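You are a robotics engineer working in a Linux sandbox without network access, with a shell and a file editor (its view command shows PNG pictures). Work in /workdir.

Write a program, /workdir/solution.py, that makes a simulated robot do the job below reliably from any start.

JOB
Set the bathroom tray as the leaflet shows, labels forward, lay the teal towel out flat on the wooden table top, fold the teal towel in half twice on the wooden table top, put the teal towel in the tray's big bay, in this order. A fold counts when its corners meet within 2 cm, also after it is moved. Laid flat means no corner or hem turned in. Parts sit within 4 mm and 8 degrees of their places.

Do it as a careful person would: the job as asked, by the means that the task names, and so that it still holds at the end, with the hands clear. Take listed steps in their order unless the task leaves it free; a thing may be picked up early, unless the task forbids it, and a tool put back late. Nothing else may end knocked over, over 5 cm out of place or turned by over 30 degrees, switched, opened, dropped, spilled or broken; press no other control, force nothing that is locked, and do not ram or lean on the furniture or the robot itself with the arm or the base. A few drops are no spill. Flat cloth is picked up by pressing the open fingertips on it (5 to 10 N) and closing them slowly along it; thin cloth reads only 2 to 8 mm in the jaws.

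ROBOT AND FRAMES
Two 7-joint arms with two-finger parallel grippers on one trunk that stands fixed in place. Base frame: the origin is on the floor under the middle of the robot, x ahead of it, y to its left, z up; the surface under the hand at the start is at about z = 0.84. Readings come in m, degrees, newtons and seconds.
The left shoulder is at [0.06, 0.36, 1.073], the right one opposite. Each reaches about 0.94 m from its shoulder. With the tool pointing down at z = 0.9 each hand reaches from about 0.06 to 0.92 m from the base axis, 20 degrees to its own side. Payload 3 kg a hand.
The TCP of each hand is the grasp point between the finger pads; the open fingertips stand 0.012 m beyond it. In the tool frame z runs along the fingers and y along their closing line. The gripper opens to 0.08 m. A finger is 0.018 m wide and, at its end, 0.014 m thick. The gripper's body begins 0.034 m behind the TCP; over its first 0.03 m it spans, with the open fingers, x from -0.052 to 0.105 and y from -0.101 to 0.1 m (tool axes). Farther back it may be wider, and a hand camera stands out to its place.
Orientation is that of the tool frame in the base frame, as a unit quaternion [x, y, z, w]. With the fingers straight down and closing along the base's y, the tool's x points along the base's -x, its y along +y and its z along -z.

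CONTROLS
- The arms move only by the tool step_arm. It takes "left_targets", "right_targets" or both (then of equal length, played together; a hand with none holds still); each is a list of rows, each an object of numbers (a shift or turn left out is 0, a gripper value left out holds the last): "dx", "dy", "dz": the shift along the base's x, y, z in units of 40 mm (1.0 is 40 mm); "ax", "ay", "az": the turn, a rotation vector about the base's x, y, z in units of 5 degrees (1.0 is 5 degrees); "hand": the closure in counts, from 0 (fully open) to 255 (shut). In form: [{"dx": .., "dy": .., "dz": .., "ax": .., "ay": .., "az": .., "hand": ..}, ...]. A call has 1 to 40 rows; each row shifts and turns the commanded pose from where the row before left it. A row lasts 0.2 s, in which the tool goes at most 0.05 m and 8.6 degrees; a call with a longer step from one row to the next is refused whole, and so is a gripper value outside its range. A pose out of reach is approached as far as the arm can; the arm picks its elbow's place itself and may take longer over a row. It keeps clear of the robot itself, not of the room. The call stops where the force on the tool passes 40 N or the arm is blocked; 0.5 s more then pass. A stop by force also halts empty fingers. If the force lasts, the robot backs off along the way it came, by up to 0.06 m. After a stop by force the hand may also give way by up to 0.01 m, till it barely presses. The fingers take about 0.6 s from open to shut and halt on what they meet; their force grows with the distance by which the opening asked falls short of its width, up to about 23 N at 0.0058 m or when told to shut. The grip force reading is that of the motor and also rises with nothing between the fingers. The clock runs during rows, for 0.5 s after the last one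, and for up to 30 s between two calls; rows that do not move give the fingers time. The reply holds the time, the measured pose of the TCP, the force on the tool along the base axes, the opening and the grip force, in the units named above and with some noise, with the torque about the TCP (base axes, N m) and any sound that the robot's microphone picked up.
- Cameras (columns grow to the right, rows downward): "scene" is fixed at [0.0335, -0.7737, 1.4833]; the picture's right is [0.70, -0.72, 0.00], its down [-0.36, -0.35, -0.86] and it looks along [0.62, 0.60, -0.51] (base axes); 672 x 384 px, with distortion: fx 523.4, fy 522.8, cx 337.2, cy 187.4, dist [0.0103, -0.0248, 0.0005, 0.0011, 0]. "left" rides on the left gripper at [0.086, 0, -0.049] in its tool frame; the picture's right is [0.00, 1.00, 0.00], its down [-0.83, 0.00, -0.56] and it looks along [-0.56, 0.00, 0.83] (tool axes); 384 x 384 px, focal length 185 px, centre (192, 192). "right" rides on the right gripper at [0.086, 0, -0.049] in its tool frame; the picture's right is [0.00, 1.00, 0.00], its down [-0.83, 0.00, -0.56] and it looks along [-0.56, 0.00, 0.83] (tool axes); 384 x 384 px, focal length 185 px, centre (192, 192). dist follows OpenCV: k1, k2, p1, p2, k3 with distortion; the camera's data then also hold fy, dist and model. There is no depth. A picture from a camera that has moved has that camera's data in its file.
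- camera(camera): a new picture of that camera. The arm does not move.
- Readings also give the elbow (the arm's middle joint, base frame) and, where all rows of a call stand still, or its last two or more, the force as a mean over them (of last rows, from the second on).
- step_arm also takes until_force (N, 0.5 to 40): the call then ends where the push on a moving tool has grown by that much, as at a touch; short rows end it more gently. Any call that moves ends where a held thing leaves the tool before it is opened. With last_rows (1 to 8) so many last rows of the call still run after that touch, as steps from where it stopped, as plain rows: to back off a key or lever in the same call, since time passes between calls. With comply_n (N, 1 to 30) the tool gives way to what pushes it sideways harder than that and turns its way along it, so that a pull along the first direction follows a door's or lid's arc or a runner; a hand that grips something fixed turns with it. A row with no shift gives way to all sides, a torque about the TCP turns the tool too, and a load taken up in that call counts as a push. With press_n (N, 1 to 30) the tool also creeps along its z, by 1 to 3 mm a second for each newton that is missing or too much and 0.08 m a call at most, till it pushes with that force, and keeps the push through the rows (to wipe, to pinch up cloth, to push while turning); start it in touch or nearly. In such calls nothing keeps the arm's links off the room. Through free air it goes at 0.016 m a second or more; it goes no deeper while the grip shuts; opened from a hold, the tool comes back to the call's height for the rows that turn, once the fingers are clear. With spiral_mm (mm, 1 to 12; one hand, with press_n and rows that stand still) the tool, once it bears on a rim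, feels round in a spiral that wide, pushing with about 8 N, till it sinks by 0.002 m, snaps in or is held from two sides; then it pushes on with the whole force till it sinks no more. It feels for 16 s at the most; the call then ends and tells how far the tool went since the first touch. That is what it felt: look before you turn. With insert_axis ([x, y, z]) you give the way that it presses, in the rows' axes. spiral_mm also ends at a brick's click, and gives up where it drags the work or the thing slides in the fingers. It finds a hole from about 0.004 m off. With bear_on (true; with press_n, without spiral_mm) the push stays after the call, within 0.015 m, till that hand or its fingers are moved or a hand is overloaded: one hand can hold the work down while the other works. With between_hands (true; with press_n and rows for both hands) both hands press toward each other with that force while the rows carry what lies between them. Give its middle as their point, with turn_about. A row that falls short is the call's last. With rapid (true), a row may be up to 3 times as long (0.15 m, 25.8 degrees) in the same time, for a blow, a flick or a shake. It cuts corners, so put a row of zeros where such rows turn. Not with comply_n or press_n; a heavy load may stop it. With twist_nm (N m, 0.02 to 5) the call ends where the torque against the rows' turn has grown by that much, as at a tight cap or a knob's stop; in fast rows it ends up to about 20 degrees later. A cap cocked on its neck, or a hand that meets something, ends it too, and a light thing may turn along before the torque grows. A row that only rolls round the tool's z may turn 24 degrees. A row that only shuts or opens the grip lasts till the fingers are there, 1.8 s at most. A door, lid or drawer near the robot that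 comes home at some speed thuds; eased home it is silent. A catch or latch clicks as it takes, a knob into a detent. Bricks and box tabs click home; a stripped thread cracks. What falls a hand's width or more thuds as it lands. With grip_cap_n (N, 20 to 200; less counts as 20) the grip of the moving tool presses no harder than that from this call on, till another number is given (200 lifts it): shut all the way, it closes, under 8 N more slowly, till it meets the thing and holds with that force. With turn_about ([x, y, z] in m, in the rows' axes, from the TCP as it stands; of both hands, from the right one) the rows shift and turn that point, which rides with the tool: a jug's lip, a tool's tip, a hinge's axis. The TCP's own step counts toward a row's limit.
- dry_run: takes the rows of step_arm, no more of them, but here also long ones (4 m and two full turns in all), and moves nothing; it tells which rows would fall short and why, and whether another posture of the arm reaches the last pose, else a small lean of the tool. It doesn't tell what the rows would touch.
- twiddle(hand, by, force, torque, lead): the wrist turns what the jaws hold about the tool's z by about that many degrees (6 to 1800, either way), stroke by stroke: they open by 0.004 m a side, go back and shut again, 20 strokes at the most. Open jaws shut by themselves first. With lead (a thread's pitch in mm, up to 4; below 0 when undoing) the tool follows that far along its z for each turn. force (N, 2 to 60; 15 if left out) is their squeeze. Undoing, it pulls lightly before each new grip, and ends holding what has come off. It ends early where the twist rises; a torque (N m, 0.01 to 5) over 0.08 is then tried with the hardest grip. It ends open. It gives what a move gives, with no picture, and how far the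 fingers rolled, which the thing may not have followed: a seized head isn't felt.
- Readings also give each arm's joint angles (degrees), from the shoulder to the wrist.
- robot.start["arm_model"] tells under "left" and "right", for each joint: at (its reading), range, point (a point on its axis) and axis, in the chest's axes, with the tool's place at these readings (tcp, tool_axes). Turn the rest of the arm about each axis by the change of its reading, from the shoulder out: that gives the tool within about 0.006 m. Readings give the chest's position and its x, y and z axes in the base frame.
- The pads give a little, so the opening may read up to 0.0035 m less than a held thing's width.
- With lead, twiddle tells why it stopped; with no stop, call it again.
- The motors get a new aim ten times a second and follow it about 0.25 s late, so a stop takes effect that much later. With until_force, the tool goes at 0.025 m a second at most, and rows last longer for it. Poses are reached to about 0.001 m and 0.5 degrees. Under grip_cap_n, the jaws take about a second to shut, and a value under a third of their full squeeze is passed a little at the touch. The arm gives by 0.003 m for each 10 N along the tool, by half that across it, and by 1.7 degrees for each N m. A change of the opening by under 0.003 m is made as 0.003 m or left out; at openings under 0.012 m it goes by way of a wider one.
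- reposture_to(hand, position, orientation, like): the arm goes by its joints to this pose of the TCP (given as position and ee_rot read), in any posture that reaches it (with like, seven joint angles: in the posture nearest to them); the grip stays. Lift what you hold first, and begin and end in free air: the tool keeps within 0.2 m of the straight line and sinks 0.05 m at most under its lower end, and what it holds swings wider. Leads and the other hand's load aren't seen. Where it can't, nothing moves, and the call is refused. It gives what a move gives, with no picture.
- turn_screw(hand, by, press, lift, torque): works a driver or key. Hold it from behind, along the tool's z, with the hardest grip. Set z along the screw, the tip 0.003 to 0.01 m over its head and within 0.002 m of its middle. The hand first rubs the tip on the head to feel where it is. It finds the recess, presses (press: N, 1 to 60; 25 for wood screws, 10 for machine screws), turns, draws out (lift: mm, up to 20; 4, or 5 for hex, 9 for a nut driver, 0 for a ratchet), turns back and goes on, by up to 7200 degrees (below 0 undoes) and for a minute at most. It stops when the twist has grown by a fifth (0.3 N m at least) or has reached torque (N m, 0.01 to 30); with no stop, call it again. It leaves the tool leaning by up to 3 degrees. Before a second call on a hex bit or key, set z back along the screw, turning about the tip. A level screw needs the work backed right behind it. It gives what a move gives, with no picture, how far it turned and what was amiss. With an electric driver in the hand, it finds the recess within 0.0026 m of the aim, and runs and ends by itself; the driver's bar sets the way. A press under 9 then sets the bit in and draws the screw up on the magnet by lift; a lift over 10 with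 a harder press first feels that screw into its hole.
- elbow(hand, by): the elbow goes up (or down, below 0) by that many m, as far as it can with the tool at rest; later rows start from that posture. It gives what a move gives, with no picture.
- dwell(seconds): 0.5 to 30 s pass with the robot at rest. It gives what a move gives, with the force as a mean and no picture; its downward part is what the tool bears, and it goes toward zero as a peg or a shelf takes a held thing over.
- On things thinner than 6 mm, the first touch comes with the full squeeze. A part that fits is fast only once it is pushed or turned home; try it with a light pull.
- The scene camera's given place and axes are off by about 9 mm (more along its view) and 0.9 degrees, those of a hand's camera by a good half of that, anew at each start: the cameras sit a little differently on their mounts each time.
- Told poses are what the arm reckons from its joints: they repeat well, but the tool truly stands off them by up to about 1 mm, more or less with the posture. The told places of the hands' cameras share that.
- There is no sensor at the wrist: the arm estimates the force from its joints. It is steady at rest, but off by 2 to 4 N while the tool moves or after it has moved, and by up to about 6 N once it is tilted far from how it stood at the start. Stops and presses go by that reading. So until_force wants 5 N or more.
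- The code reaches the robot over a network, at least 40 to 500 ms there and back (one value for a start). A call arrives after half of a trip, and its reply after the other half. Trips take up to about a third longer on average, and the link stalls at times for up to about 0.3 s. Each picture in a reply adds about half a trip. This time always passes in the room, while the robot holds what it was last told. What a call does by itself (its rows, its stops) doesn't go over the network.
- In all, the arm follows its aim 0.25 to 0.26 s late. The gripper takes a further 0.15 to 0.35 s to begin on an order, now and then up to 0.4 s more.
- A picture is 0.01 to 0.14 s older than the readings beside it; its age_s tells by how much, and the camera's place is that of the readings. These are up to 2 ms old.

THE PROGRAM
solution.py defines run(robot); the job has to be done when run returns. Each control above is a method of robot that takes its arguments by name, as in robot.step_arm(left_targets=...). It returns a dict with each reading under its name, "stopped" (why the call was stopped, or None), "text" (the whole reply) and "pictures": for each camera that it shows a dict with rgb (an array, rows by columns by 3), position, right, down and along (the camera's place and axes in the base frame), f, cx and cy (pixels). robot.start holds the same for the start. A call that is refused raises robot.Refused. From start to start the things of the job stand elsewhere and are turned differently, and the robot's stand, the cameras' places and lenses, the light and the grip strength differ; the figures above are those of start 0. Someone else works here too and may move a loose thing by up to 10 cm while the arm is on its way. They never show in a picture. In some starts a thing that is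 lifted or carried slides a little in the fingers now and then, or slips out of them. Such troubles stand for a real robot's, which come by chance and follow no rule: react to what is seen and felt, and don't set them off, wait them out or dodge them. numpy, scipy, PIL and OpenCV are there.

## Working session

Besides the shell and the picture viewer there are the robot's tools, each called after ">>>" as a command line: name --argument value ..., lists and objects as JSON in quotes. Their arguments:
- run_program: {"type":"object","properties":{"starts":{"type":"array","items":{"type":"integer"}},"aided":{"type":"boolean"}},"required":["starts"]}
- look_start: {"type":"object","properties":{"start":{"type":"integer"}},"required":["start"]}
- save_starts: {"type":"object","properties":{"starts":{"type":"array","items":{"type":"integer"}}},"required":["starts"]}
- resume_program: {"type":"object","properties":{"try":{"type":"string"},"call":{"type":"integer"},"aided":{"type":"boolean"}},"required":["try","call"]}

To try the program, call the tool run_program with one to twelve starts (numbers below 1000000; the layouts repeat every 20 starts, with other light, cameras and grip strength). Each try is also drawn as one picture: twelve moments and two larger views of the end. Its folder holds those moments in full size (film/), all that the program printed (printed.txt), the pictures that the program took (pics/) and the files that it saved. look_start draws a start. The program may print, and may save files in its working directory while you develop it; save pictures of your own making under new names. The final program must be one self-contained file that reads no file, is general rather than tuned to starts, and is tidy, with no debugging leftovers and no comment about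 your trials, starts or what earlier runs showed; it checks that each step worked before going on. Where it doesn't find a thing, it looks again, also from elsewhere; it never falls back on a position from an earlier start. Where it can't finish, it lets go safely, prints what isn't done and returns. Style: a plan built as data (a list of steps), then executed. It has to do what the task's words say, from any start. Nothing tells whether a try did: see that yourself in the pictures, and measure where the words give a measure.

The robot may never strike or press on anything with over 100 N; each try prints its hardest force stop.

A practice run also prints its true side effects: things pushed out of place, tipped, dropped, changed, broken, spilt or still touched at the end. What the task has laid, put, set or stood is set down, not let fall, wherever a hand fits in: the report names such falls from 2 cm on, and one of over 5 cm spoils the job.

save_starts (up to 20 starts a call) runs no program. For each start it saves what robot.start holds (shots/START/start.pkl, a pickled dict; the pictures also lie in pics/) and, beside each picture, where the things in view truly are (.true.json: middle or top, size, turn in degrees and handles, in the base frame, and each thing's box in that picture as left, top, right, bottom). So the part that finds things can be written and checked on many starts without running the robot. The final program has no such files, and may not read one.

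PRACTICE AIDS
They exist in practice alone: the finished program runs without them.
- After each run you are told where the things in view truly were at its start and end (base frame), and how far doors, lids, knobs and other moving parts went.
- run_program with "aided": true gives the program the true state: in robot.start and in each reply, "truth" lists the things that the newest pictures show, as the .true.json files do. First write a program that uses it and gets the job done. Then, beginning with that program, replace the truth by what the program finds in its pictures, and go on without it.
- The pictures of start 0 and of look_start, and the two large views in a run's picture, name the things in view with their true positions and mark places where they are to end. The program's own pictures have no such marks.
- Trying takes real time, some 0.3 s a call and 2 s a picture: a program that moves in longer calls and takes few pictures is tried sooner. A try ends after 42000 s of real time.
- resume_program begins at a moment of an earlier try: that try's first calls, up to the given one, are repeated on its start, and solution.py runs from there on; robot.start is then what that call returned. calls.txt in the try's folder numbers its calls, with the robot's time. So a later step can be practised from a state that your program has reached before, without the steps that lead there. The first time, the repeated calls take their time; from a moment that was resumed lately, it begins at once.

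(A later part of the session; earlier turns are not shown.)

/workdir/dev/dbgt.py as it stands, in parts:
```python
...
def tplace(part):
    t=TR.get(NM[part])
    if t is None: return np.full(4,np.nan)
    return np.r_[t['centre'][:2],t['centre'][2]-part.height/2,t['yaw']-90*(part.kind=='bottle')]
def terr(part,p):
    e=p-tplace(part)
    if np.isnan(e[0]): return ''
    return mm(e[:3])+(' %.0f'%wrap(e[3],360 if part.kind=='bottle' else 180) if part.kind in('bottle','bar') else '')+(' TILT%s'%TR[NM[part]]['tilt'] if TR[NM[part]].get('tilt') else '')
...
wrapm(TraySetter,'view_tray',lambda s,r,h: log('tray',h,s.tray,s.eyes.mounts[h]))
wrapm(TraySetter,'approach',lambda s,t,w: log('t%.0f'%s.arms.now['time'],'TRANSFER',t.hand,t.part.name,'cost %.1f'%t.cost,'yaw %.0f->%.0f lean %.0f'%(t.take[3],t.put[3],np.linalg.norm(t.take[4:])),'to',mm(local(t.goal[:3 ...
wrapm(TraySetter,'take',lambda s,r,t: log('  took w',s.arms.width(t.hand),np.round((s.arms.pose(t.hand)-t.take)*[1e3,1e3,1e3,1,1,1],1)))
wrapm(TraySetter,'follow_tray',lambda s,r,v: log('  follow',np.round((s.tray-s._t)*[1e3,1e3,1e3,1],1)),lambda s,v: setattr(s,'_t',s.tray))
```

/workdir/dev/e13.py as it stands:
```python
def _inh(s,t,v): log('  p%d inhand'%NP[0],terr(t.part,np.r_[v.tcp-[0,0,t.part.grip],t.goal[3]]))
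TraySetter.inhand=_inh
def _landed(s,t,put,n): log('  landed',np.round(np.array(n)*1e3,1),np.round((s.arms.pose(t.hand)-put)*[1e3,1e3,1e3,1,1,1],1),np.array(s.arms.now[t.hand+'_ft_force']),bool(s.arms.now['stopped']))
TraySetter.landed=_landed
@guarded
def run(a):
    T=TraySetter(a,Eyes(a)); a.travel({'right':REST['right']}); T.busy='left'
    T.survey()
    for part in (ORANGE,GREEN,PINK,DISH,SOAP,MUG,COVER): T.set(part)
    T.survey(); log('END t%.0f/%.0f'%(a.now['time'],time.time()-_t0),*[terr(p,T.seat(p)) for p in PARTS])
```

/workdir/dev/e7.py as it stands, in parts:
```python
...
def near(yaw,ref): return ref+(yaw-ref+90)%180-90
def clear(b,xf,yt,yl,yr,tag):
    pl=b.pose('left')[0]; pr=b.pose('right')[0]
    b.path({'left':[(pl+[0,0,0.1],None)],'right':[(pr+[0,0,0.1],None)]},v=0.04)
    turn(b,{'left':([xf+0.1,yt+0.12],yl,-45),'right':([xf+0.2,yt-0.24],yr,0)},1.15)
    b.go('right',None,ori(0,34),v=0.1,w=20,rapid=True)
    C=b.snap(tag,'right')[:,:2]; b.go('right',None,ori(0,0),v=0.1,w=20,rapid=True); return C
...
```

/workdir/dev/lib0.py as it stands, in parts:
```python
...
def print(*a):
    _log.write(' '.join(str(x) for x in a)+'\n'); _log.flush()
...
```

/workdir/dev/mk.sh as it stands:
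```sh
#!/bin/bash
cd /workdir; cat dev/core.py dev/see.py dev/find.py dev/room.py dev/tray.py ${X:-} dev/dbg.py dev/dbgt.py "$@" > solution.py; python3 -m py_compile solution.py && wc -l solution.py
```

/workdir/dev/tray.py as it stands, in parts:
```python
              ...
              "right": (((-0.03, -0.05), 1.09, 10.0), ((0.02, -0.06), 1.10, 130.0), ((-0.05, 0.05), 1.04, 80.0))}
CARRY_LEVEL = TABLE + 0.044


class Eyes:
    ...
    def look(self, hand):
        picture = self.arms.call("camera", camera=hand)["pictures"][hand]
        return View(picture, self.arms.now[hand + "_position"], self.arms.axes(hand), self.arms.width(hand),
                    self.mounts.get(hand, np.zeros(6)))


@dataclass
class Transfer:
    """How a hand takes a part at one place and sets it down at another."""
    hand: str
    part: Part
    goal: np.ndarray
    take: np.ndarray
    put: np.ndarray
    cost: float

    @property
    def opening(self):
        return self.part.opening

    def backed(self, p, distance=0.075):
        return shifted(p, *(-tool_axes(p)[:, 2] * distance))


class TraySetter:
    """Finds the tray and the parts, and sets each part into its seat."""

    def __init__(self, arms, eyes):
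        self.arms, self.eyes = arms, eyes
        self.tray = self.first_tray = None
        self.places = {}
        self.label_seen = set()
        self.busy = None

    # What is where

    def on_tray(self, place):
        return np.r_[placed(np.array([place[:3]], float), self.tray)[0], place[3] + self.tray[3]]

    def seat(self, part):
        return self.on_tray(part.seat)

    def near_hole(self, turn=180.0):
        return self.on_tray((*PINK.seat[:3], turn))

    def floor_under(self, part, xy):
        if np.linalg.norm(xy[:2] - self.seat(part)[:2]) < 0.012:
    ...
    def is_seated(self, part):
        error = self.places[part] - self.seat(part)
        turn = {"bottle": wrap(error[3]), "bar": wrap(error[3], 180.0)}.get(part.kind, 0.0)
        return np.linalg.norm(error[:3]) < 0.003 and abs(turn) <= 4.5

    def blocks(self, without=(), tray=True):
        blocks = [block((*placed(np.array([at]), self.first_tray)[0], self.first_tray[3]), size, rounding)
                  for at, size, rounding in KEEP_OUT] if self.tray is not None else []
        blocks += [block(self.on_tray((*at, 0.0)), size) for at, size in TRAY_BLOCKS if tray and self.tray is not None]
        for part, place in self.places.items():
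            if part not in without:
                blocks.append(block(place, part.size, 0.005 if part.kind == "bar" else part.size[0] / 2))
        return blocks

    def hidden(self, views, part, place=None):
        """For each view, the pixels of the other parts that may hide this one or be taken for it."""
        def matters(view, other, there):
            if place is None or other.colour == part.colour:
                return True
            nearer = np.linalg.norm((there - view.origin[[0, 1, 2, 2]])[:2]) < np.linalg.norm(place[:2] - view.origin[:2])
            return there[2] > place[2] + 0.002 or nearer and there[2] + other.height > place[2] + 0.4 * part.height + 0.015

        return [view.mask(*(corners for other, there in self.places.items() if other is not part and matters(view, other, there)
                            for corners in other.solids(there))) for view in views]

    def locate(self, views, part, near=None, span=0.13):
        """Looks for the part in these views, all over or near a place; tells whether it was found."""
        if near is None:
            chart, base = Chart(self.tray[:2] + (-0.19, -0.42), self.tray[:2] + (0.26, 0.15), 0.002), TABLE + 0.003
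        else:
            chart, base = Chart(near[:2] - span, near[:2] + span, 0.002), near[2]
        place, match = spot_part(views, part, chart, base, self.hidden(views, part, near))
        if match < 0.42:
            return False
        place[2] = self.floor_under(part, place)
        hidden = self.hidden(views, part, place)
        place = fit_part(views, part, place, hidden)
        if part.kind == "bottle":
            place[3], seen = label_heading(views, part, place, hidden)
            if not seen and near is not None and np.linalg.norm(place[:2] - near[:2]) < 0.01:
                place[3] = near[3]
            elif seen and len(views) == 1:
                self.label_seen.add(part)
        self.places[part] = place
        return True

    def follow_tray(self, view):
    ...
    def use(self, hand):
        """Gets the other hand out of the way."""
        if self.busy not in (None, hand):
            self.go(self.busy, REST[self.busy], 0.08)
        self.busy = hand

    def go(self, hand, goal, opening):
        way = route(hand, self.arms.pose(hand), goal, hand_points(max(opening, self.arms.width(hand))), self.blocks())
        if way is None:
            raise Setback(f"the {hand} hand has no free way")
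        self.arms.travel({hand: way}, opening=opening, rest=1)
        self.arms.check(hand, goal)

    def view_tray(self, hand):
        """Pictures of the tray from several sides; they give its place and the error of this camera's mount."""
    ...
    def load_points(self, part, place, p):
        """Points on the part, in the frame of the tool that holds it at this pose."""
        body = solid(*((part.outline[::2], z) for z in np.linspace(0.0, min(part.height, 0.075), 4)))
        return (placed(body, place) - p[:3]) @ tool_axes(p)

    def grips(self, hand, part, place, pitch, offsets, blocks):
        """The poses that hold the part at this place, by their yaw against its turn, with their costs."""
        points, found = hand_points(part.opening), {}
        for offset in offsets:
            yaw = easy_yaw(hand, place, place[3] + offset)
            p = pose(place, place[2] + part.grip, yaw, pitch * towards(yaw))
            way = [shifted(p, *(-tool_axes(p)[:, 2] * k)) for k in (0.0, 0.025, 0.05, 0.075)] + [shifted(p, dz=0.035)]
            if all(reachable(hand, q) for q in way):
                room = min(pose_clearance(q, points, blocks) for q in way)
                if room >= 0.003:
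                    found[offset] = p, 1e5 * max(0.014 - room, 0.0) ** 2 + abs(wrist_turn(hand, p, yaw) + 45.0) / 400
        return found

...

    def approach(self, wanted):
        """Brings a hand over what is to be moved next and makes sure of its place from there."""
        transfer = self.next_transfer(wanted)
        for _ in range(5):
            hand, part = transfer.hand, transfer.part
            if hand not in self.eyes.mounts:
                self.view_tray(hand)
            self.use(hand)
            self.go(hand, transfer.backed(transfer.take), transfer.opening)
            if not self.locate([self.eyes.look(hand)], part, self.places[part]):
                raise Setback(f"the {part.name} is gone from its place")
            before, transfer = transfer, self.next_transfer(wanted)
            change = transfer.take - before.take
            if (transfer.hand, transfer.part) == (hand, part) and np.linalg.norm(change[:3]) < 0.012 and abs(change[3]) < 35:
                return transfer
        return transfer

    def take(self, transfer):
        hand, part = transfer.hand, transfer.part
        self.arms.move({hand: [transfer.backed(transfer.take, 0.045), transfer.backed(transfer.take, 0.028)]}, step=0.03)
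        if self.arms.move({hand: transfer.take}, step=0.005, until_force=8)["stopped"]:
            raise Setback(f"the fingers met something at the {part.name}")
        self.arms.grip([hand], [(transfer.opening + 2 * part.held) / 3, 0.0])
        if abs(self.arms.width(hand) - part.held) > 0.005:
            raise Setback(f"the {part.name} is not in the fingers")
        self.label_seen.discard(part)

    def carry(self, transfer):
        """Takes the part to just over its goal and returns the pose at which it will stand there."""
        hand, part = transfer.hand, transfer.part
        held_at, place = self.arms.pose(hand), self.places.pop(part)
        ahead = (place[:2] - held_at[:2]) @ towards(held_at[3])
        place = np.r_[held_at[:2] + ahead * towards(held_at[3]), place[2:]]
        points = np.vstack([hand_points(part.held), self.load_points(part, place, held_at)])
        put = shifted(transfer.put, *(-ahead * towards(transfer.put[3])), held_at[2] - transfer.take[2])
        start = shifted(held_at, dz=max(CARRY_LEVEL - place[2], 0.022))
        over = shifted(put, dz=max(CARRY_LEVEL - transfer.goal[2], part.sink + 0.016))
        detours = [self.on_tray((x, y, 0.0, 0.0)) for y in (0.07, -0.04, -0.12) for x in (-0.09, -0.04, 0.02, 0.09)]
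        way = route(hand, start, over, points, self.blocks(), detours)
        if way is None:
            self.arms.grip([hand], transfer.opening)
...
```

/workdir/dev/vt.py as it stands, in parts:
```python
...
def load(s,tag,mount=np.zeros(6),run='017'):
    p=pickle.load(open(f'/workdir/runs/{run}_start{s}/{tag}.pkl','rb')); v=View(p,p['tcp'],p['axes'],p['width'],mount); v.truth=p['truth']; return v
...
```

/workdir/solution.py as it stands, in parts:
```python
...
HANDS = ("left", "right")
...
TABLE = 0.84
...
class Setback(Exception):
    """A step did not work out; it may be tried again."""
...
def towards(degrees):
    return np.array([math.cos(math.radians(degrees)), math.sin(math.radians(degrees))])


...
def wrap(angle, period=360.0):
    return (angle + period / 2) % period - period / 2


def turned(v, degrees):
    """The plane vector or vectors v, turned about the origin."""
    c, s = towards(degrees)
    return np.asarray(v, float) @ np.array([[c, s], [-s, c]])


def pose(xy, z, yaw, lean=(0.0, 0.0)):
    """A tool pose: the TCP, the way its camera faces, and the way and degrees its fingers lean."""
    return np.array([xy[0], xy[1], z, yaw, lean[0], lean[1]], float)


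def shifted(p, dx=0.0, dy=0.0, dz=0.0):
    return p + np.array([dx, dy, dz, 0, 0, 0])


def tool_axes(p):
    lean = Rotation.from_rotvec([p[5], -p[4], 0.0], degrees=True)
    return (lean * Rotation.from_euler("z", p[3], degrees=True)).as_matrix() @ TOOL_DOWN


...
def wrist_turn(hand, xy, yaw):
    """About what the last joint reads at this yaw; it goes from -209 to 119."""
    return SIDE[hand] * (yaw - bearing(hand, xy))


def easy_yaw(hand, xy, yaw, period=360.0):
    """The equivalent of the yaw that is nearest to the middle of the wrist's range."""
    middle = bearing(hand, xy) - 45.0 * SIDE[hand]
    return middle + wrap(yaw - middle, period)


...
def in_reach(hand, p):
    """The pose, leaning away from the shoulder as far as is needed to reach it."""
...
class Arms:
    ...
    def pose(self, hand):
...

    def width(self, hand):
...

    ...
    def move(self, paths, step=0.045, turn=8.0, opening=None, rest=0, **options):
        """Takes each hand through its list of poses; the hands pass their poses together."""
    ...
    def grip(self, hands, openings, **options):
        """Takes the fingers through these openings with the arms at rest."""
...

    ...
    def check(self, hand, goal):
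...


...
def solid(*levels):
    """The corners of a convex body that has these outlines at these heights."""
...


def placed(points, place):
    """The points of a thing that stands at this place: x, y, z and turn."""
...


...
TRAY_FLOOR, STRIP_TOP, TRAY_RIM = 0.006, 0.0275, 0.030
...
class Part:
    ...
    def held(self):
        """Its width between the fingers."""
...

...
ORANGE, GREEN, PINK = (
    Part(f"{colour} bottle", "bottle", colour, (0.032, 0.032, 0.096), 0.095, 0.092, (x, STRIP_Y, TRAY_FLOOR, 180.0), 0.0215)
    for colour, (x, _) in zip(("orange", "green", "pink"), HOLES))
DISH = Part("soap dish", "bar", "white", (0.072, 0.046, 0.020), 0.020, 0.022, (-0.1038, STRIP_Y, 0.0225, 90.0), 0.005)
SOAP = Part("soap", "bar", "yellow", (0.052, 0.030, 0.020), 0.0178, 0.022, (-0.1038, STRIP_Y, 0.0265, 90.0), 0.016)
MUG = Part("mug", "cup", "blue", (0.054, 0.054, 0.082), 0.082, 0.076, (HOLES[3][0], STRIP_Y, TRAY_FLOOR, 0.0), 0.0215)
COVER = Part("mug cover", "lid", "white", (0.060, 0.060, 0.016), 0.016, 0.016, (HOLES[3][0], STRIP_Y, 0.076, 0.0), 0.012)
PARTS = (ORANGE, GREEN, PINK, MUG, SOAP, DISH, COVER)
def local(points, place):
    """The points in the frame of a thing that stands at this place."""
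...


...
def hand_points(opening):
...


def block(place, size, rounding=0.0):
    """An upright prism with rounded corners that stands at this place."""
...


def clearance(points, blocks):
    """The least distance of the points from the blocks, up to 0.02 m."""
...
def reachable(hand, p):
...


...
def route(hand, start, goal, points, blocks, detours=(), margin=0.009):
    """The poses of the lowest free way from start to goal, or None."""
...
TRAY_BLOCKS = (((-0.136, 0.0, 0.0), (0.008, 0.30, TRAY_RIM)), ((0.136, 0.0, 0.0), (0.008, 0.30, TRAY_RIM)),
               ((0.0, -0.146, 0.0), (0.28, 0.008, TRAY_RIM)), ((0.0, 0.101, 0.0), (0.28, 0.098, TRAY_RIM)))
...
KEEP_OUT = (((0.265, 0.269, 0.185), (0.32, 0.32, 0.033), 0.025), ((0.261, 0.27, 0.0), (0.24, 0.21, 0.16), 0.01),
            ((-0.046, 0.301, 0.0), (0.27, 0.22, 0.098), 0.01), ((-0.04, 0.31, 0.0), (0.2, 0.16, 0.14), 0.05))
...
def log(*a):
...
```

```bash
cd /workdir; python3 - <<'E'
s=open('dev/tray.py').read()
a=s.index('@dataclass\nclass Transfer'); b=s.index('class TraySetter')
s=s[:a]+'''@dataclass
class Hold:
    """A pose in which a hand holds a part, with the room that it takes and the loose parts that are in its way."""
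    pose: np.ndarray
    sweep: np.ndarray
    blockers: list
    cost: float


@dataclass
class Transfer:
    """How a hand takes a part at one place and sets it down at another."""
    hand: str
    part: Part
    goal: np.ndarray
    take: Hold
    put: Hold
    cost: float

    @property
    def blockers(self):
        return [part for part in PARTS if part in self.take.blockers + self.put.blockers]

    @property
    def leans(self):
        return np.any(self.take.pose[4:] != 0.0)


def backed(p, distance=None):
    """The pose, drawn back along the fingers; by default till they are clear of what they held."""
    if distance is None:
        distance = 0.04 if np.linalg.norm(p[4:]) > 10.0 else 0.075
    return shifted(p, *(-tool_axes(p)[:, 2] * distance))


def part_block(part, place):
    return block(place, part.size, 0.005 if part.kind == "bar" else part.size[0] / 2)


'''+s[b:]
a=s.index('    def blocks(self'); b=s.index('    def hidden(self')
s=s[:a]+'''    def blocks(self, without=(), tray=True):
        if self.tray is None:
            return []
        blocks = [block((*placed(np.array([at]), self.first_tray)[0], self.first_tray[3]), size, rounding)
                  for at, size, rounding in KEEP_OUT]
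        blocks += [block(self.on_tray((*at, 0.0)), size) for at, size in TRAY_BLOCKS if tray]
        return blocks + [part_block(part, place) for part, place in self.places.items() if part not in without]

'''+s[b:]
a=s.index('    def grips(self'); b=s.index('    # Doing')
s=s[:a]+'''    def holds(self, hand, part, place, pitch, offsets):
        """The holds on the part at this place, by their yaw against its turn."""
        on_strip = self.is_on_strip(place)
        under = [other for other, there in self.places.items() if np.linalg.norm(there[:2] - place[:2]) < 0.01]
        loose = [other for other in self.places if other not in (part, *under) and not self.is_on_strip(self.places[other])]
        fixed = self.blocks((part, *loose, *under), tray=not on_strip or pitch > 0)
        points, found = hand_points(part.opening), {}
        for offset in offsets:
            yaw = easy_yaw(hand, place, place[3] + offset)
            p = pose(place[:2] - 0.004 * (pitch > 40) * towards(yaw), place[2] + part.grip, yaw, pitch * towards(yaw))
            way = [p, (p + backed(p)) / 2, backed(p), shifted(p, dz=0.028)]
            if not all(reachable(hand, q) for q in way):
                continue
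            sweep = np.vstack([q[:3] + points @ tool_axes(q).T for q in way])
            rooms = {other: clearance(sweep, [part_block(other, self.places[other])]) for other in loose}
            blockers = [other for other in loose if rooms[other] < 0.004]
            room = min([clearance(sweep, fixed)] + [rooms[other] for other in loose if other not in blockers])
            if room >= 0.002:
                cost = 4e4 * max(0.012 - room, 0.0) ** 2 + abs(wrist_turn(hand, p, yaw) + 45.0) / 400
                found[offset] = Hold(p, sweep, blockers, cost)
        return found

    def plan(self, part, goal, hands, pitches=(0,), any_turn=False):
        """The best transfer of the part to the goal, or None."""
        place, options = self.places[part], []
        offsets = (0, 180) if part.kind == "bar" else range(0, 360, 15)
        for (rank, hand), pitch in itertools.product(enumerate(hands), pitches):
            puts = self.holds(hand, part, goal, pitch, offsets)
            takes = self.holds(hand, part, place, pitch, offsets if puts else ())
            for (offset, take), (other, put) in itertools.product(takes.items(), puts.items()):
                turn = put.pose[3] - take.pose[3]
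                cost = take.cost + put.cost + 3.0 * (rank + len({*take.blockers, *put.blockers})) + pitch / 30 + abs(turn) / 300
                if part.kind == "bottle":
                    cost += abs(abs(wrap(offset - 180)) - 45) / 120 + abs(wrap(other - offset)) / 10
                if any_turn or part.kind != "bottle" or other == offset:
                    options.append(Transfer(hand, part, np.r_[goal[:3], place[3] + turn], take, put, cost))
        return min(options, key=lambda option: option.cost, default=None)

    def onward(self, part):
        """The transfer that takes the part toward its seat.

        The scale leaves no room over the far holes: a bottle goes into the near hole first, and on with the hand leaning."""
        if part.kind != "bottle":
            return self.plan(part, self.seat(part), ("right", "left"))
        if not self.is_on_strip(self.places[part]):
            return self.plan(part, self.seat(PINK), HANDS, any_turn=True)
        return self.plan(part, self.seat(part), ("left",), (0, 25, 35, 45, 50), any_turn=part is PINK)

    def aside(self, part, needs):
        """A transfer of the part to a spot in the bay where it is clear of the first need, and of the others if it can be."""
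        others = [part_block(other, there) for other, there in self.places.items() if other is not part]
        spots = []
        for x, y in itertools.product(np.linspace(-0.09, 0.09, 7), np.linspace(-0.10, 0.01, 5)):
            spot = self.on_tray((x, y, TRAY_FLOOR, part.seat[3]))
            rooms = [min(clearance(hold.sweep, [part_block(part, spot)]) for hold in (need.take, need.put)) for need in needs]
            elbow_room = clearance(placed(solid((part.outline, 0.01)), spot), others)
            if all(room >= 0.012 for room in rooms[:1]) and elbow_room >= 0.008:
                cost = 2.0 * sum(room < 0.012 for room in rooms) - 80 * elbow_room
                spots.append((cost + 4 * np.linalg.norm(spot[:2] - self.places[part][:2]), x, y, spot))
        hands = sorted(HANDS, key=lambda hand: hand != self.busy)
        options = [(cost + transfer.cost, k, transfer) for k, (cost, _, _, spot) in enumerate(sorted(spots)[:6])
                   if (transfer := self.plan(part, spot, hands, any_turn=True))]
        return min(options)[2] if options else None

    def next_transfer(self, part):
        """What to move next so that the part gets into its seat: the part itself, or what is in its way."""
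        transfer = self.onward(part) or self.aside(part, [])
        later = [self.onward(other) for other in (DISH, SOAP) if other is not part and not self.is_seated(other)]
        for _ in range(3):
            if transfer is None:
                break
            if not transfer.blockers:
                return transfer
            transfer = self.aside(transfer.blockers[0], [need for need in (transfer, *later) if need])
        raise Setback(f"no grip on the {part.name} was found")

'''+s[b:]
s=s.replace('''    def near_hole(self, turn=180.0):
        return self.on_tray((*PINK.seat[:3], turn))
''','''    def is_on_strip(self, place):
        return local(place[:3], self.tray)[0, 1] > 0.06
''')
a=s.index('    # Doing')
s=s[:a]+'''    # Doing

    def approach(self, wanted):
        """Brings a hand over what is to be moved next and makes sure of its place from there."""
        transfer = self.next_transfer(wanted)
        for _ in range(5):
            hand, part = transfer.hand, transfer.part
            if hand not in self.eyes.mounts:
                self.view_tray(hand)
            self.use(hand)
            self.go(hand, backed(transfer.take.pose), part.opening)
            if not self.locate([self.eyes.look(hand)], part, self.places[part]):
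                raise Setback(f"the {part.name} is gone from its place")
            before, transfer = transfer, self.next_transfer(wanted)
            change = transfer.take.pose - before.take.pose
            if (transfer.hand, transfer.part) == (hand, part) and np.linalg.norm(change[:3]) < 0.012 and np.abs(change[3:]).max() < 35:
                break
        return transfer

    def take(self, transfer):
        hand, part, at = transfer.hand, transfer.part, transfer.take.pose
        self.arms.move({hand: [backed(at, 0.04), backed(at, 0.028)]}, step=0.03)
        if self.arms.move({hand: at}, step=0.005, until_force=8)["stopped"]:
            raise Setback(f"the fingers met something at the {part.name}")
        self.arms.grip([hand], [(part.opening + 2 * part.held) / 3, 0.0])
        if abs(self.arms.width(hand) - part.held) > 0.005:
            raise Setback(f"the {part.name} is not in the fingers")

    def carry(self, transfer):
        """Takes the part to just over its goal and returns the pose at which it will stand there."""
        hand, part, goal = transfer.hand, transfer.part, transfer.goal
        held_at, place = self.arms.pose(hand), self.places.pop(part)
        error = held_at - transfer.take.pose
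        put = shifted(transfer.put.pose, *(error[:2] @ towards(held_at[3]) * towards(transfer.put.pose[3])), error[2])
        points = np.vstack([hand_points(part.held), self.load_points(part, place, held_at)])
        start, over = (shifted(p, dz=part.sink * self.is_on_strip(at) + 0.008) for p, at in ((held_at, place), (put, goal)))
        if self.is_on_strip(place) and self.is_on_strip(goal):
            way = [over]
        else:
            detours = [self.on_tray((x, y, 0.0, 0.0)) for y in (0.07, -0.04, -0.12) for x in (-0.09, -0.04, 0.02, 0.09)]
            way = route(hand, shifted(start, dz=0.006), shifted(over, dz=0.006), points, self.blocks(), detours)
            start = shifted(start, dz=0.006)
        if way is None:
            self.arms.grip([hand], part.opening)
            raise Setback(f"the {part.name} has no free way")
        self.arms.move({hand: [start, *way, over]}, step=0.03, rest=1)
        self.arms.check(hand, over)
        self.inhand(transfer, self.eyes.look(hand))
        return put

    def set_down(self, transfer, put):
        hand, part = transfer.hand, transfer.part
        sink = part.sink * self.is_on_strip(transfer.goal)
        lowest = shifted(put, dz=0.006 if part is SOAP and sink else -0.002)
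        for nudge in [(0.0, 0.0)] + [radius * towards(put[3] + a) for radius in (0.0014, 0.003) for a in (0, 180, 90, 270)]:
            self.arms.move({hand: shifted(put, *nudge, sink + 0.004)}, step=0.01)
            self.arms.move({hand: shifted(lowest, *nudge)}, step=0.002, until_force=6)
            self.landed(transfer, put, nudge)
            if not sink or self.arms.pose(hand)[2] - max(put[2], lowest[2]) < 0.55 * sink:
                break
        else:
            raise Setback(f"the {part.name} does not go into its place")
        self.arms.grip([hand], [part.held + 0.004, part.opening])
        self.places[part] = transfer.goal
        self.arms.move({hand: backed(self.arms.pose(hand))}, step=0.03, rest=1)

    def inspect(self, hand, part):
        """Makes sure of where the part stands after it was set down."""
        place = self.places[part]
        if part.kind == "bottle" and self.is_on_strip(place):
            self.locate([self.eyes.look(hand)], part, place, 0.02)
            self.go(hand, in_reach(hand, pose(place[:2] - turned((0.02, 0.055), self.tray[3]), 1.01, self.tray[3] + 65.0)), part.opening)
        if not self.locate([self.eyes.look(hand)], part, place, 0.02):
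            raise Setback(f"the {part.name} is not where it was set down")

    def set(self, part):
        """Sets the part into its seat."""
        for _ in range(8):
            if self.is_seated(part):
                return
            transfer = self.approach(part)
            self.take(transfer)
            self.set_down(transfer, self.carry(transfer))
            self.inspect(transfer.hand, transfer.part)
        if not self.is_seated(part):
            raise Setback(f"the {part.name} does not sit as it should")
'''
s=s.replace('''            if not seen and near is not None and np.linalg.norm(place[:2] - near[:2]) < 0.01:
                place[3] = near[3]
            elif seen and len(views) == 1:
                self.label_seen.add(part)
''','''            if not seen and near is not None and np.linalg.norm(place[:2] - near[:2]) < 0.01:
                place[3] = near[3]
            self.fitted(part, place, seen)
            for hole in map(self.seat, (ORANGE, GREEN, PINK)):
                if np.linalg.norm(place[:2] - hole[:2]) < 0.008:
                    place[:2] = hole[:2]
''').replace("        self.label_seen = set()\n","").replace("CARRY_LEVEL = TABLE + 0.044\n","")
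open('dev/tray.py','w').write(s)
s=open('dev/dbgt.py').read()
s=s.replace("(t.take[3],t.put[3],np.linalg.norm(t.take[4:]))","(t.take.pose[3],t.put.pose[3],np.linalg.norm(t.take.pose[4:]))").replace("-t.take)","-t.take.pose)")
s+='''TraySetter.fitted=lambda s,part,place,seen: log('   fit',terr(part,place),seen)
def _inh(s,t,v): log('  p%d inhand'%NP[0],terr(t.part,np.r_[v.tcp-[0,0,t.part.grip],t.goal[3]]),'w',s.arms.width(t.hand))
TraySetter.inhand=_inh
def _landed(s,t,put,n): log('  landed',np.round(np.array(n)*1e3,1),np.round((s.arms.pose(t.hand)-put)*[1e3,1e3,1e3,1,1,1],1),np.array(s.arms.now[t.hand+'_ft_force']),bool(s.arms.now['stopped']))
TraySetter.landed=_landed
'''
open('dev/dbgt.py','w').write(s)
s=open('dev/e13.py').read(); open('dev/e13.py','w').write(s[s.index('@guarded'):])
E
cat > dev/t_plan.py <<'E'
import os,sys,json,time; os.makedirs('/tmp/m_start0',exist_ok=True); os.chdir('/tmp/m_start0')
exec(open('/workdir/solution.py').read())
def one(L):
    for c in ['scene','right','left']:
        for t in json.load(open(f'/workdir/shots/{L}/pics/000_{c}.true.json'))['things']: TR[t['name']]=t
    T=TraySetter(None,None); T.tray=T.first_tray=np.r_[TR['wooden bathroom tray']['centre'][:2],TABLE,0]; T.places={p:tplace(p) for p in PARTS}; T.busy='left'; o='%d '%L; t0=time.time()
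    try:
      for part in (ORANGE,GREEN,PINK,DISH,SOAP,MUG,COVER):
        for i in range(8):
            if T.is_seated(part): break
            t=T.next_transfer(part); T.busy=t.hand; p=t.part; place=T.places.pop(p)
            pts=np.vstack([hand_points(p.held),T.load_points(p,place,t.take.pose)])
            start,over=(shifted(q,dz=p.sink*T.is_on_strip(at)+0.014) for q,at in ((t.take.pose,place),(t.put.pose,t.goal)))
            det=[T.on_tray((x,y,0.0,0.0)) for y in (0.07,-0.04,-0.12) for x in (-0.09,-0.04,0.02,0.09)]
            w=[over] if T.is_on_strip(place) else route(t.hand,start,over,pts,T.blocks(),det); T.places[p]=t.goal
            o+='|%s%s%s %.0f>%.0f/%.0f c%.1f h%s'%(t.hand[0],p.name[:2]+p.name[-1],'' if T.is_on_strip(t.goal) else '*',t.take.pose[3],t.put.pose[3],np.linalg.norm(t.take.pose[4:]),t.cost,'NONE' if w is None else '%.0f'%((max(q[2] for q in w)-p.grip-TABLE)*1e3))
    except Setback as e: o+=' !!'+str(e)
    return o+' %.1fs'%(time.time()-t0)
import multiprocessing as mp
for o in mp.Pool(8).map(one,range(20)): print(o)
E
nproc; dev/mk.sh dev/e13.py && OMP_NUM_THREADS=1 python3 dev/t_plan.py
```

```text
2
1099 solution.pymultiprocessing.pool.RemoteTraceback: 
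"""
Traceback (most recent call last):
  File "/workdir/dev/t_plan.py", line 6, in one
    T=TraySetter(None,None); T.tray=T.first_tray=np.r_[TR['wooden bathroom tray']['centre'][:2],TABLE,0]; T.places={p:tplace(p) for p in PARTS}; T.busy='left'; o='%d '%L; t0=time.time()
                                                       ~~^^^^^^^^^^^^^^^^^^^^^^^^
KeyError: 'wooden bathroom tray'
"""

The above exception was the direct cause of the following exception:

Traceback (most recent call last):
  File "/workdir/dev/t_plan.py", line 20, in <module>
    for o in mp.Pool(8).map(one,range(20)): print(o)
             ~~~~~~~~~~~~~~^^^^^^^^^^^^^^^
KeyError: 'wooden bathroom tray'
```

```bash
cd /workdir; python3 - <<'E'
import json,numpy as np
names=['shampoo refill','shower gel refill','body lotion refill','tooth mug','lemon soap','china soap dish','mug cover']
for L in range(20):
    T={}
    for c in ['scene','right','left']:
        for t in json.load(open(f'shots/{L}/pics/000_{c}.true.json'))['things']: T[t['name']]=t
    o=np.array(T['wooden table top']['top'][:2])+[-0.24,0.41] if 'wooden table top' in T else np.array(T['teal towel']['centre'][:2])+[-.006,.397]
    print(L,o.round(3),T.get('wooden bathroom tray',{}).get('centre'),' '.join('(%d %d %d)'%(*(np.array(T[n]['centre'][:2])-o)*1e3,T[n]['yaw']) if n in T else 'NONE' for n in names))
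E
```

```text
0 [0.555 0.11 ] [0.555, 0.11, 0.855] (84 -104 -60) (84 10 -125) (84 -47 -70) (-5 0 -90) (-88 -14 -102) (0 -91 -10) (-90 -99 -90)
1 [0.455 0.01 ] None (59 -169 31) (68 9 11) (86 -82 133) (1 14 69) (-87 -14 -102) (0 -91 -10) (-89 -99 -90)
2 [0.455 0.01 ] [0.455, 0.01, 0.855] (85 -104 -60) (85 10 -125) (85 -47 -70) (11 13 -28) (-87 -14 -102) (0 -91 -10) (-89 -99 -90)
3 [0.505 0.01 ] [0.505, 0.01, 0.855] (27 -172 2) (56 10 81) (84 -47 -70) (-5 0 -90) (-88 -14 -102) (0 -91 -10) (-103 -104 75)
4 [0.505 0.01 ] [0.505, 0.01, 0.855] (84 -104 -60) (56 -170 -128) (84 -47 -70) (-5 0 -90) (-66 -199 -150) (0 -91 -10) (-93 -33 -82)
5 [0.505 0.06 ] None (84 -105 -60) (0 -172 104) (84 -48 -70) (36 20 -167) (-88 -15 -102) (0 -92 -10) (-90 -100 -90)
6 [0.505 0.06 ] None (84 -105 -60) (58 -25 -147) (13 -173 24) (-46 -15 81) (-87 -209 125) (0 -92 -10) (-90 -100 -90)
7 [ 0.555 -0.04 ] [0.555, -0.04, 0.855] (73 -93 -60) (89 -10 66) (-39 -167 -154) (-5 0 -90) (-88 -14 -102) (0 -91 -10) (-90 -99 -90)
8 [0.455 0.06 ] [0.455, 0.06, 0.855] (85 -105 -60) (59 7 22) (85 -48 -70) (-4 0 -90) (-87 -15 -102) (0 -92 -10) (-89 -100 -90)
9 [0.555 0.06 ] [0.555, 0.06, 0.855] (84 -65 19) (40 9 -143) (76 -168 -169) (-58 9 -76) (-111 -200 -18) (0 -92 -10) (-90 -100 -90)
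10 [0.505 0.16 ] [0.505, 0.16, 0.855] (-15 -166 51) (85 30 -13) (77 -115 118) (10 15 -179) (-96 -202 -155) (0 -91 -10) (-90 -99 -90)
11 [0.505 0.01 ] [0.505, 0.01, 0.855] (84 -104 -60) (53 -170 135) (73 18 -69) (-14 9 145) (-91 -57 -123) (0 -91 -10) (-103 -190 -86)
12 [0.505 0.01 ] [0.505, 0.01, 0.855] (84 -104 -60) (74 23 156) (83 -173 144) (-5 0 -90) (-88 -14 -102) (0 -91 -10) (-90 -99 -90)
13 [0.505 0.06 ] [0.505, 0.06, 0.855] (51 -170 -138) (84 10 -125) (84 -48 -70) (-21 15 -172) (-105 -59 -88) (-35 -96 173) (-112 -206 15)
14 [0.455 0.11 ] [0.455, 0.11, 0.855] (-4 -168 149) (85 35 -111) (85 -47 -70) (-4 0 -90) (-98 -96 164) (0 -91 -10) (-94 -192 -153)
15 [0.505 0.06 ] [0.505, 0.06, 0.855] (84 -105 -60) (62 33 -89) (84 -48 -70) (-5 0 -90) (-88 -15 -102) (0 -92 -10) (-90 -100 -90)
16 [ 0.455 -0.04 ] None (85 -104 -60) (66 12 88) (85 -47 -70) (-4 0 -90) (-87 -14 -102) (0 -91 -10) (-89 -99 -90)
17 [0.555 0.11 ] [0.555, 0.11, 0.855] (10 -167 -102) (62 20 -24) (84 -47 -70) (-5 0 -90) (-61 -204 -174) (0 -91 -10) (-89 -84 -93)
18 [0.505 0.16 ] [0.505, 0.16, 0.855] (41 -168 -112) (-31 -170 7) (84 -47 -70) (15 -20 5) (-88 -14 -102) (0 -91 -10) (-90 -99 -90)
19 [0.555 0.11 ] [0.555, 0.11, 0.855] (84 -104 -60) (-29 -169 121) (84 -47 -70) (1 8 92) (-88 -14 -102) (0 -91 -10) (-90 -99 -90)
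```

```bash
cd /workdir; python3 - <<'E'
s=open('dev/t_plan.py').read()
s=s.replace("np.r_[TR['wooden bathroom tray']['centre'][:2],TABLE,0]","np.r_[np.array(TR['wooden table top']['top'][:2])+[-0.24,0.41] if 'wooden table top' in TR else np.array(TR['teal towel']['centre'][:2])+[-.006,.397],TABLE,0]").replace("def one(L):\n","def one(L):\n    TR.clear()\n").replace("Pool(8)","Pool(2)")
open('dev/t_plan.py','w').write(s)
E
OMP_NUM_THREADS=1 python3 dev/t_plan.py
```

```text
0 |lore -75>-105/0 c0.7 h100|lmug* -75>-75/0 c0.0 h40|lore 45>45/45 c2.9 h41|lgre -50>-15/0 c0.5 h41|lgre -15>-15/25 c1.3 h41|lpie 65>30/0 c2.6 h41|lpie 15>30/0 c0.6 h41|rsoh -10>90/0 c3.7 h41|rsop 78>90/0 c2.1 h56|rmug 45>45/0 c0.2 h41 !!no grip on the mug cover was found 4.0s
1 |lore 16>-105/0 c1.3 h41 !!no grip on the orange bottle was found 0.6s
2 |lore -75>-105/0 c0.7 h100|lmug* -58>-60/0 c0.1 h40|lore 45>45/45 c3.0 h41|lgre -50>-15/0 c0.6 h41|lgre -15>-15/25 c1.4 h41|lpie 65>30/0 c2.6 h41|lpie 15>30/0 c0.7 h41|rsoh -10>90/0 c3.7 h41|rsop 78>90/0 c2.1 h56|rmug 45>45/0 c0.2 h41 !!no grip on the mug cover was found 4.0s
3 |lore -13>-105/0 c1.1 h94|lore 15>15/50 c5.2 h41|lgre -144>45/0 c1.1 h100|lgre -15>-15/25 c1.4 h41|lpie 5>-15/0 c0.7 h41|lmug* -75>-75/0 c0.0 h20|rsoh 170>90/0 c3.7 h41|rsop 78>90/0 c2.1 h56|rmug 45>45/0 c0.2 h41|rmur 90>135/0 c3.5 h102 3.1s
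4 |lore -75>-105/0 c0.7 h100|lore 15>15/50 c5.2 h41|lgre -53>-15/0 c0.6 h94|lgre -15>-15/25 c1.4 h41|lpie 5>-15/0 c0.7 h41|lmug* -75>-75/0 c0.0 h20|rsoh 170>90/0 c3.7 h41|rsop 30>90/0 c0.5 h56|rmug 45>45/0 c0.2 h41|rmur 158>150/0 c0.4 h102 3.1s
5 |lore -75>-105/0 c0.7 h41|lore 15>15/50 c5.2 h41|lgre -121>45/0 c0.9 h54|lgre -15>-15/25 c1.4 h41|lpie 5>-15/0 c0.7 h41|lmug* -77>-75/0 c0.0 h20|rsoh 170>90/0 c3.7 h41|rsop 78>90/0 c2.1 h56|rmug 45>45/0 c0.2 h41 !!no grip on the mug cover was found 2.8s
6 |lore -75>-105/0 c0.7 h100|lore 30>30/45 c4.6 h41|lgre -72>-15/0 c0.6 h41|lgre -15>-15/25 c1.4 h41|lpie -216>30/0 c1.5 h54|rsoh 170>90/0 c3.7 h100|rsop 125>90/0 c0.3 h94|rmug 126>135/0 c0.2 h41 !!no grip on the mug cover was found 2.9s
7 |lore -75>-105/0 c0.7 h100|lmug* -90>-90/0 c0.0 h40|lore 30>30/50 c2.4 h41|lgre -159>45/0 c1.2 h41|lgre -15>-15/25 c1.4 h41|lpie -79>-15/0 c0.7 h41|rsoh -10>90/0 c3.7 h41|rsop 78>90/0 c2.0 h56|rmug 45>45/0 c0.2 h41 !!no grip on the mug cover was found 3.4s
8 |lore -75>-105/0 c0.7 h100|lore 15>15/50 c5.2 h41|lgre 7>-105/0 c1.4 h100|lgre -15>-15/25 c1.4 h41|lpie 5>-15/0 c0.7 h41|lmug* -75>-75/0 c0.0 h20|rsoh 170>90/0 c3.7 h41|rsop 78>90/0 c2.1 h56|rmug 120>135/0 c0.2 h60 !!no grip on the mug cover was found 3.3s
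9 |lore 4>-105/0 c1.2 h100|lore 15>15/50 c5.1 h41|lgre -68>-15/0 c0.6 h41|lgre -15>-15/25 c1.4 h41|lpie -94>-15/0 c0.7 h41|lmug* -76>-75/0 c0.0 h20|rsoh 170>90/0 c3.7 h41|rsop 162>90/0 c0.6 h56|rmug 45>45/0 c0.2 h41 !!no grip on the mug cover was found 3.3s
10 |lore -174>45/0 c1.2 h41|lmug* -44>-45/0 c0.1 h40|lore 30>30/45 c4.3 h41|lgre 62>-15/0 c0.9 h41|lgre -15>-15/25 c1.3 h41|lpie -122>30/0 c1.0 h41|rsoh 170>90/0 c3.7 h41|rsop 25>90/0 c0.5 h56|rmug 135>135/0 c0.2 h60 !!no grip on the mug cover was found 3.8s
11 |lore -75>-105/0 c0.7 h100|lmug* -65>-75/0 c0.1 h40|lore 30>30/50 c2.4 h41|lgre -90>45/0 c0.7 h41|lgre -15>-15/25 c1.4 h41|lpie 51>30/0 c1.5 h41|rsoh 170>90/0 c3.7 h41|rsop 57>90/0 c2.6 h56|rmug 45>45/0 c0.2 h41|rmur 64>45/0 c0.2 h102 3.7s
12 |lore -75>-105/0 c0.7 h100|lmug* -105>-105/0 c0.1 h20|lore 30>30/50 c2.6 h41|lgre -69>45/0 c0.7 h41|lgre -15>-15/25 c1.4 h41|lpie -96>30/0 c0.8 h54|rsoh 170>90/0 c3.7 h41|rsop 78>90/0 c2.1 h56|rmug 45>45/0 c0.2 h41 !!no grip on the mug cover was found 3.8s
13 |lore -63>-15/0 c0.6 h41|lmug* -82>-90/0 c0.1 h40|lore 45>45/45 c2.9 h41|lgre -50>-15/0 c0.6 h41|lgre -15>-15/25 c1.4 h41|lpie 50>30/0 c0.8 h41 !!no grip on the soap dish was found 2.4s
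14 |lore -76>45/0 c0.7 h41|lmug* -75>-75/0 c0.2 h20|lore 30>30/45 c4.4 h41|lgre 24>45/0 c0.6 h41|lgre -15>-15/25 c1.4 h41|lpie 5>-15/0 c0.6 h100|lmug* -75>-75/0 c0.0 h20|rsoh 170>90/0 c3.7 h41|rsop 164>90/0 c1.9 h56|rmug 135>135/0 c0.2 h60|rmur 102>135/0 c0.2 h102 4.1s
15 |lore -75>-105/0 c0.7 h100|lgre* -74>-75/0 c0.3 h40|lore 15>15/50 c5.2 h41|lgre -105>-105/0 c0.7 h100|lgre -15>-15/25 c1.4 h41|lpie 5>-15/0 c0.7 h41|lmug* -75>-75/0 c0.0 h20|rsoh 170>90/0 c3.7 h41|rsop 78>90/0 c2.1 h56|rmug 45>45/0 c0.2 h41 !!no grip on the mug cover was found 4.4s
16 |lore -75>-105/0 c0.7 h100|lmug* -120>-120/0 c0.1 h40|lore 30>30/50 c2.4 h41|lgre -152>30/0 c1.2 h41|lgre -15>-15/25 c1.4 h41|lpie 65>30/0 c2.6 h41|lpie 15>30/0 c0.7 h41|rsoh -10>90/0 c3.7 h41|rsop 78>90/0 c2.1 h56|rmug 45>45/0 c0.2 h41 !!no grip on the mug cover was found 3.9s
17 |lore -27>-15/0 c0.5 h41|lore 15>15/50 c5.1 h41|lgre 51>-15/0 c0.9 h41|lgre -15>-15/25 c1.3 h41|lpie 5>-15/0 c0.6 h41|lmug* -75>-75/0 c0.0 h20|rsoh 170>90/0 c3.7 h41|rsop 6>90/0 c0.6 h56|rmug 45>45/0 c0.2 h41|rmur 147>135/0 c1.5 h102 2.7s
18 |lore -37>-15/0 c0.5 h41|lore 30>30/50 c2.3 h41|lgre -8>-105/0 c1.1 h54|lgre -15>-15/25 c1.3 h41|lpie 5>-15/0 c0.6 h100|lmug* -70>-75/0 c0.0 h20|rsoh 170>90/0 c3.7 h41|rsop 78>90/0 c2.1 h56|rmug 135>135/0 c0.2 h60 !!no grip on the mug cover was found 2.9s
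19 |lore -75>-105/0 c0.7 h100|lore 15>15/50 c5.1 h41|lgre -104>45/0 c0.8 h41|lgre -15>-15/25 c1.3 h41|lpie 5>-15/0 c0.6 h100|lmug* -73>-75/0 c0.0 h20|rsoh 170>90/0 c3.7 h41|rsop 78>90/0 c2.1 h56|rmug 45>45/0 c0.2 h41 !!no grip on the mug cover was found 2.9s
```

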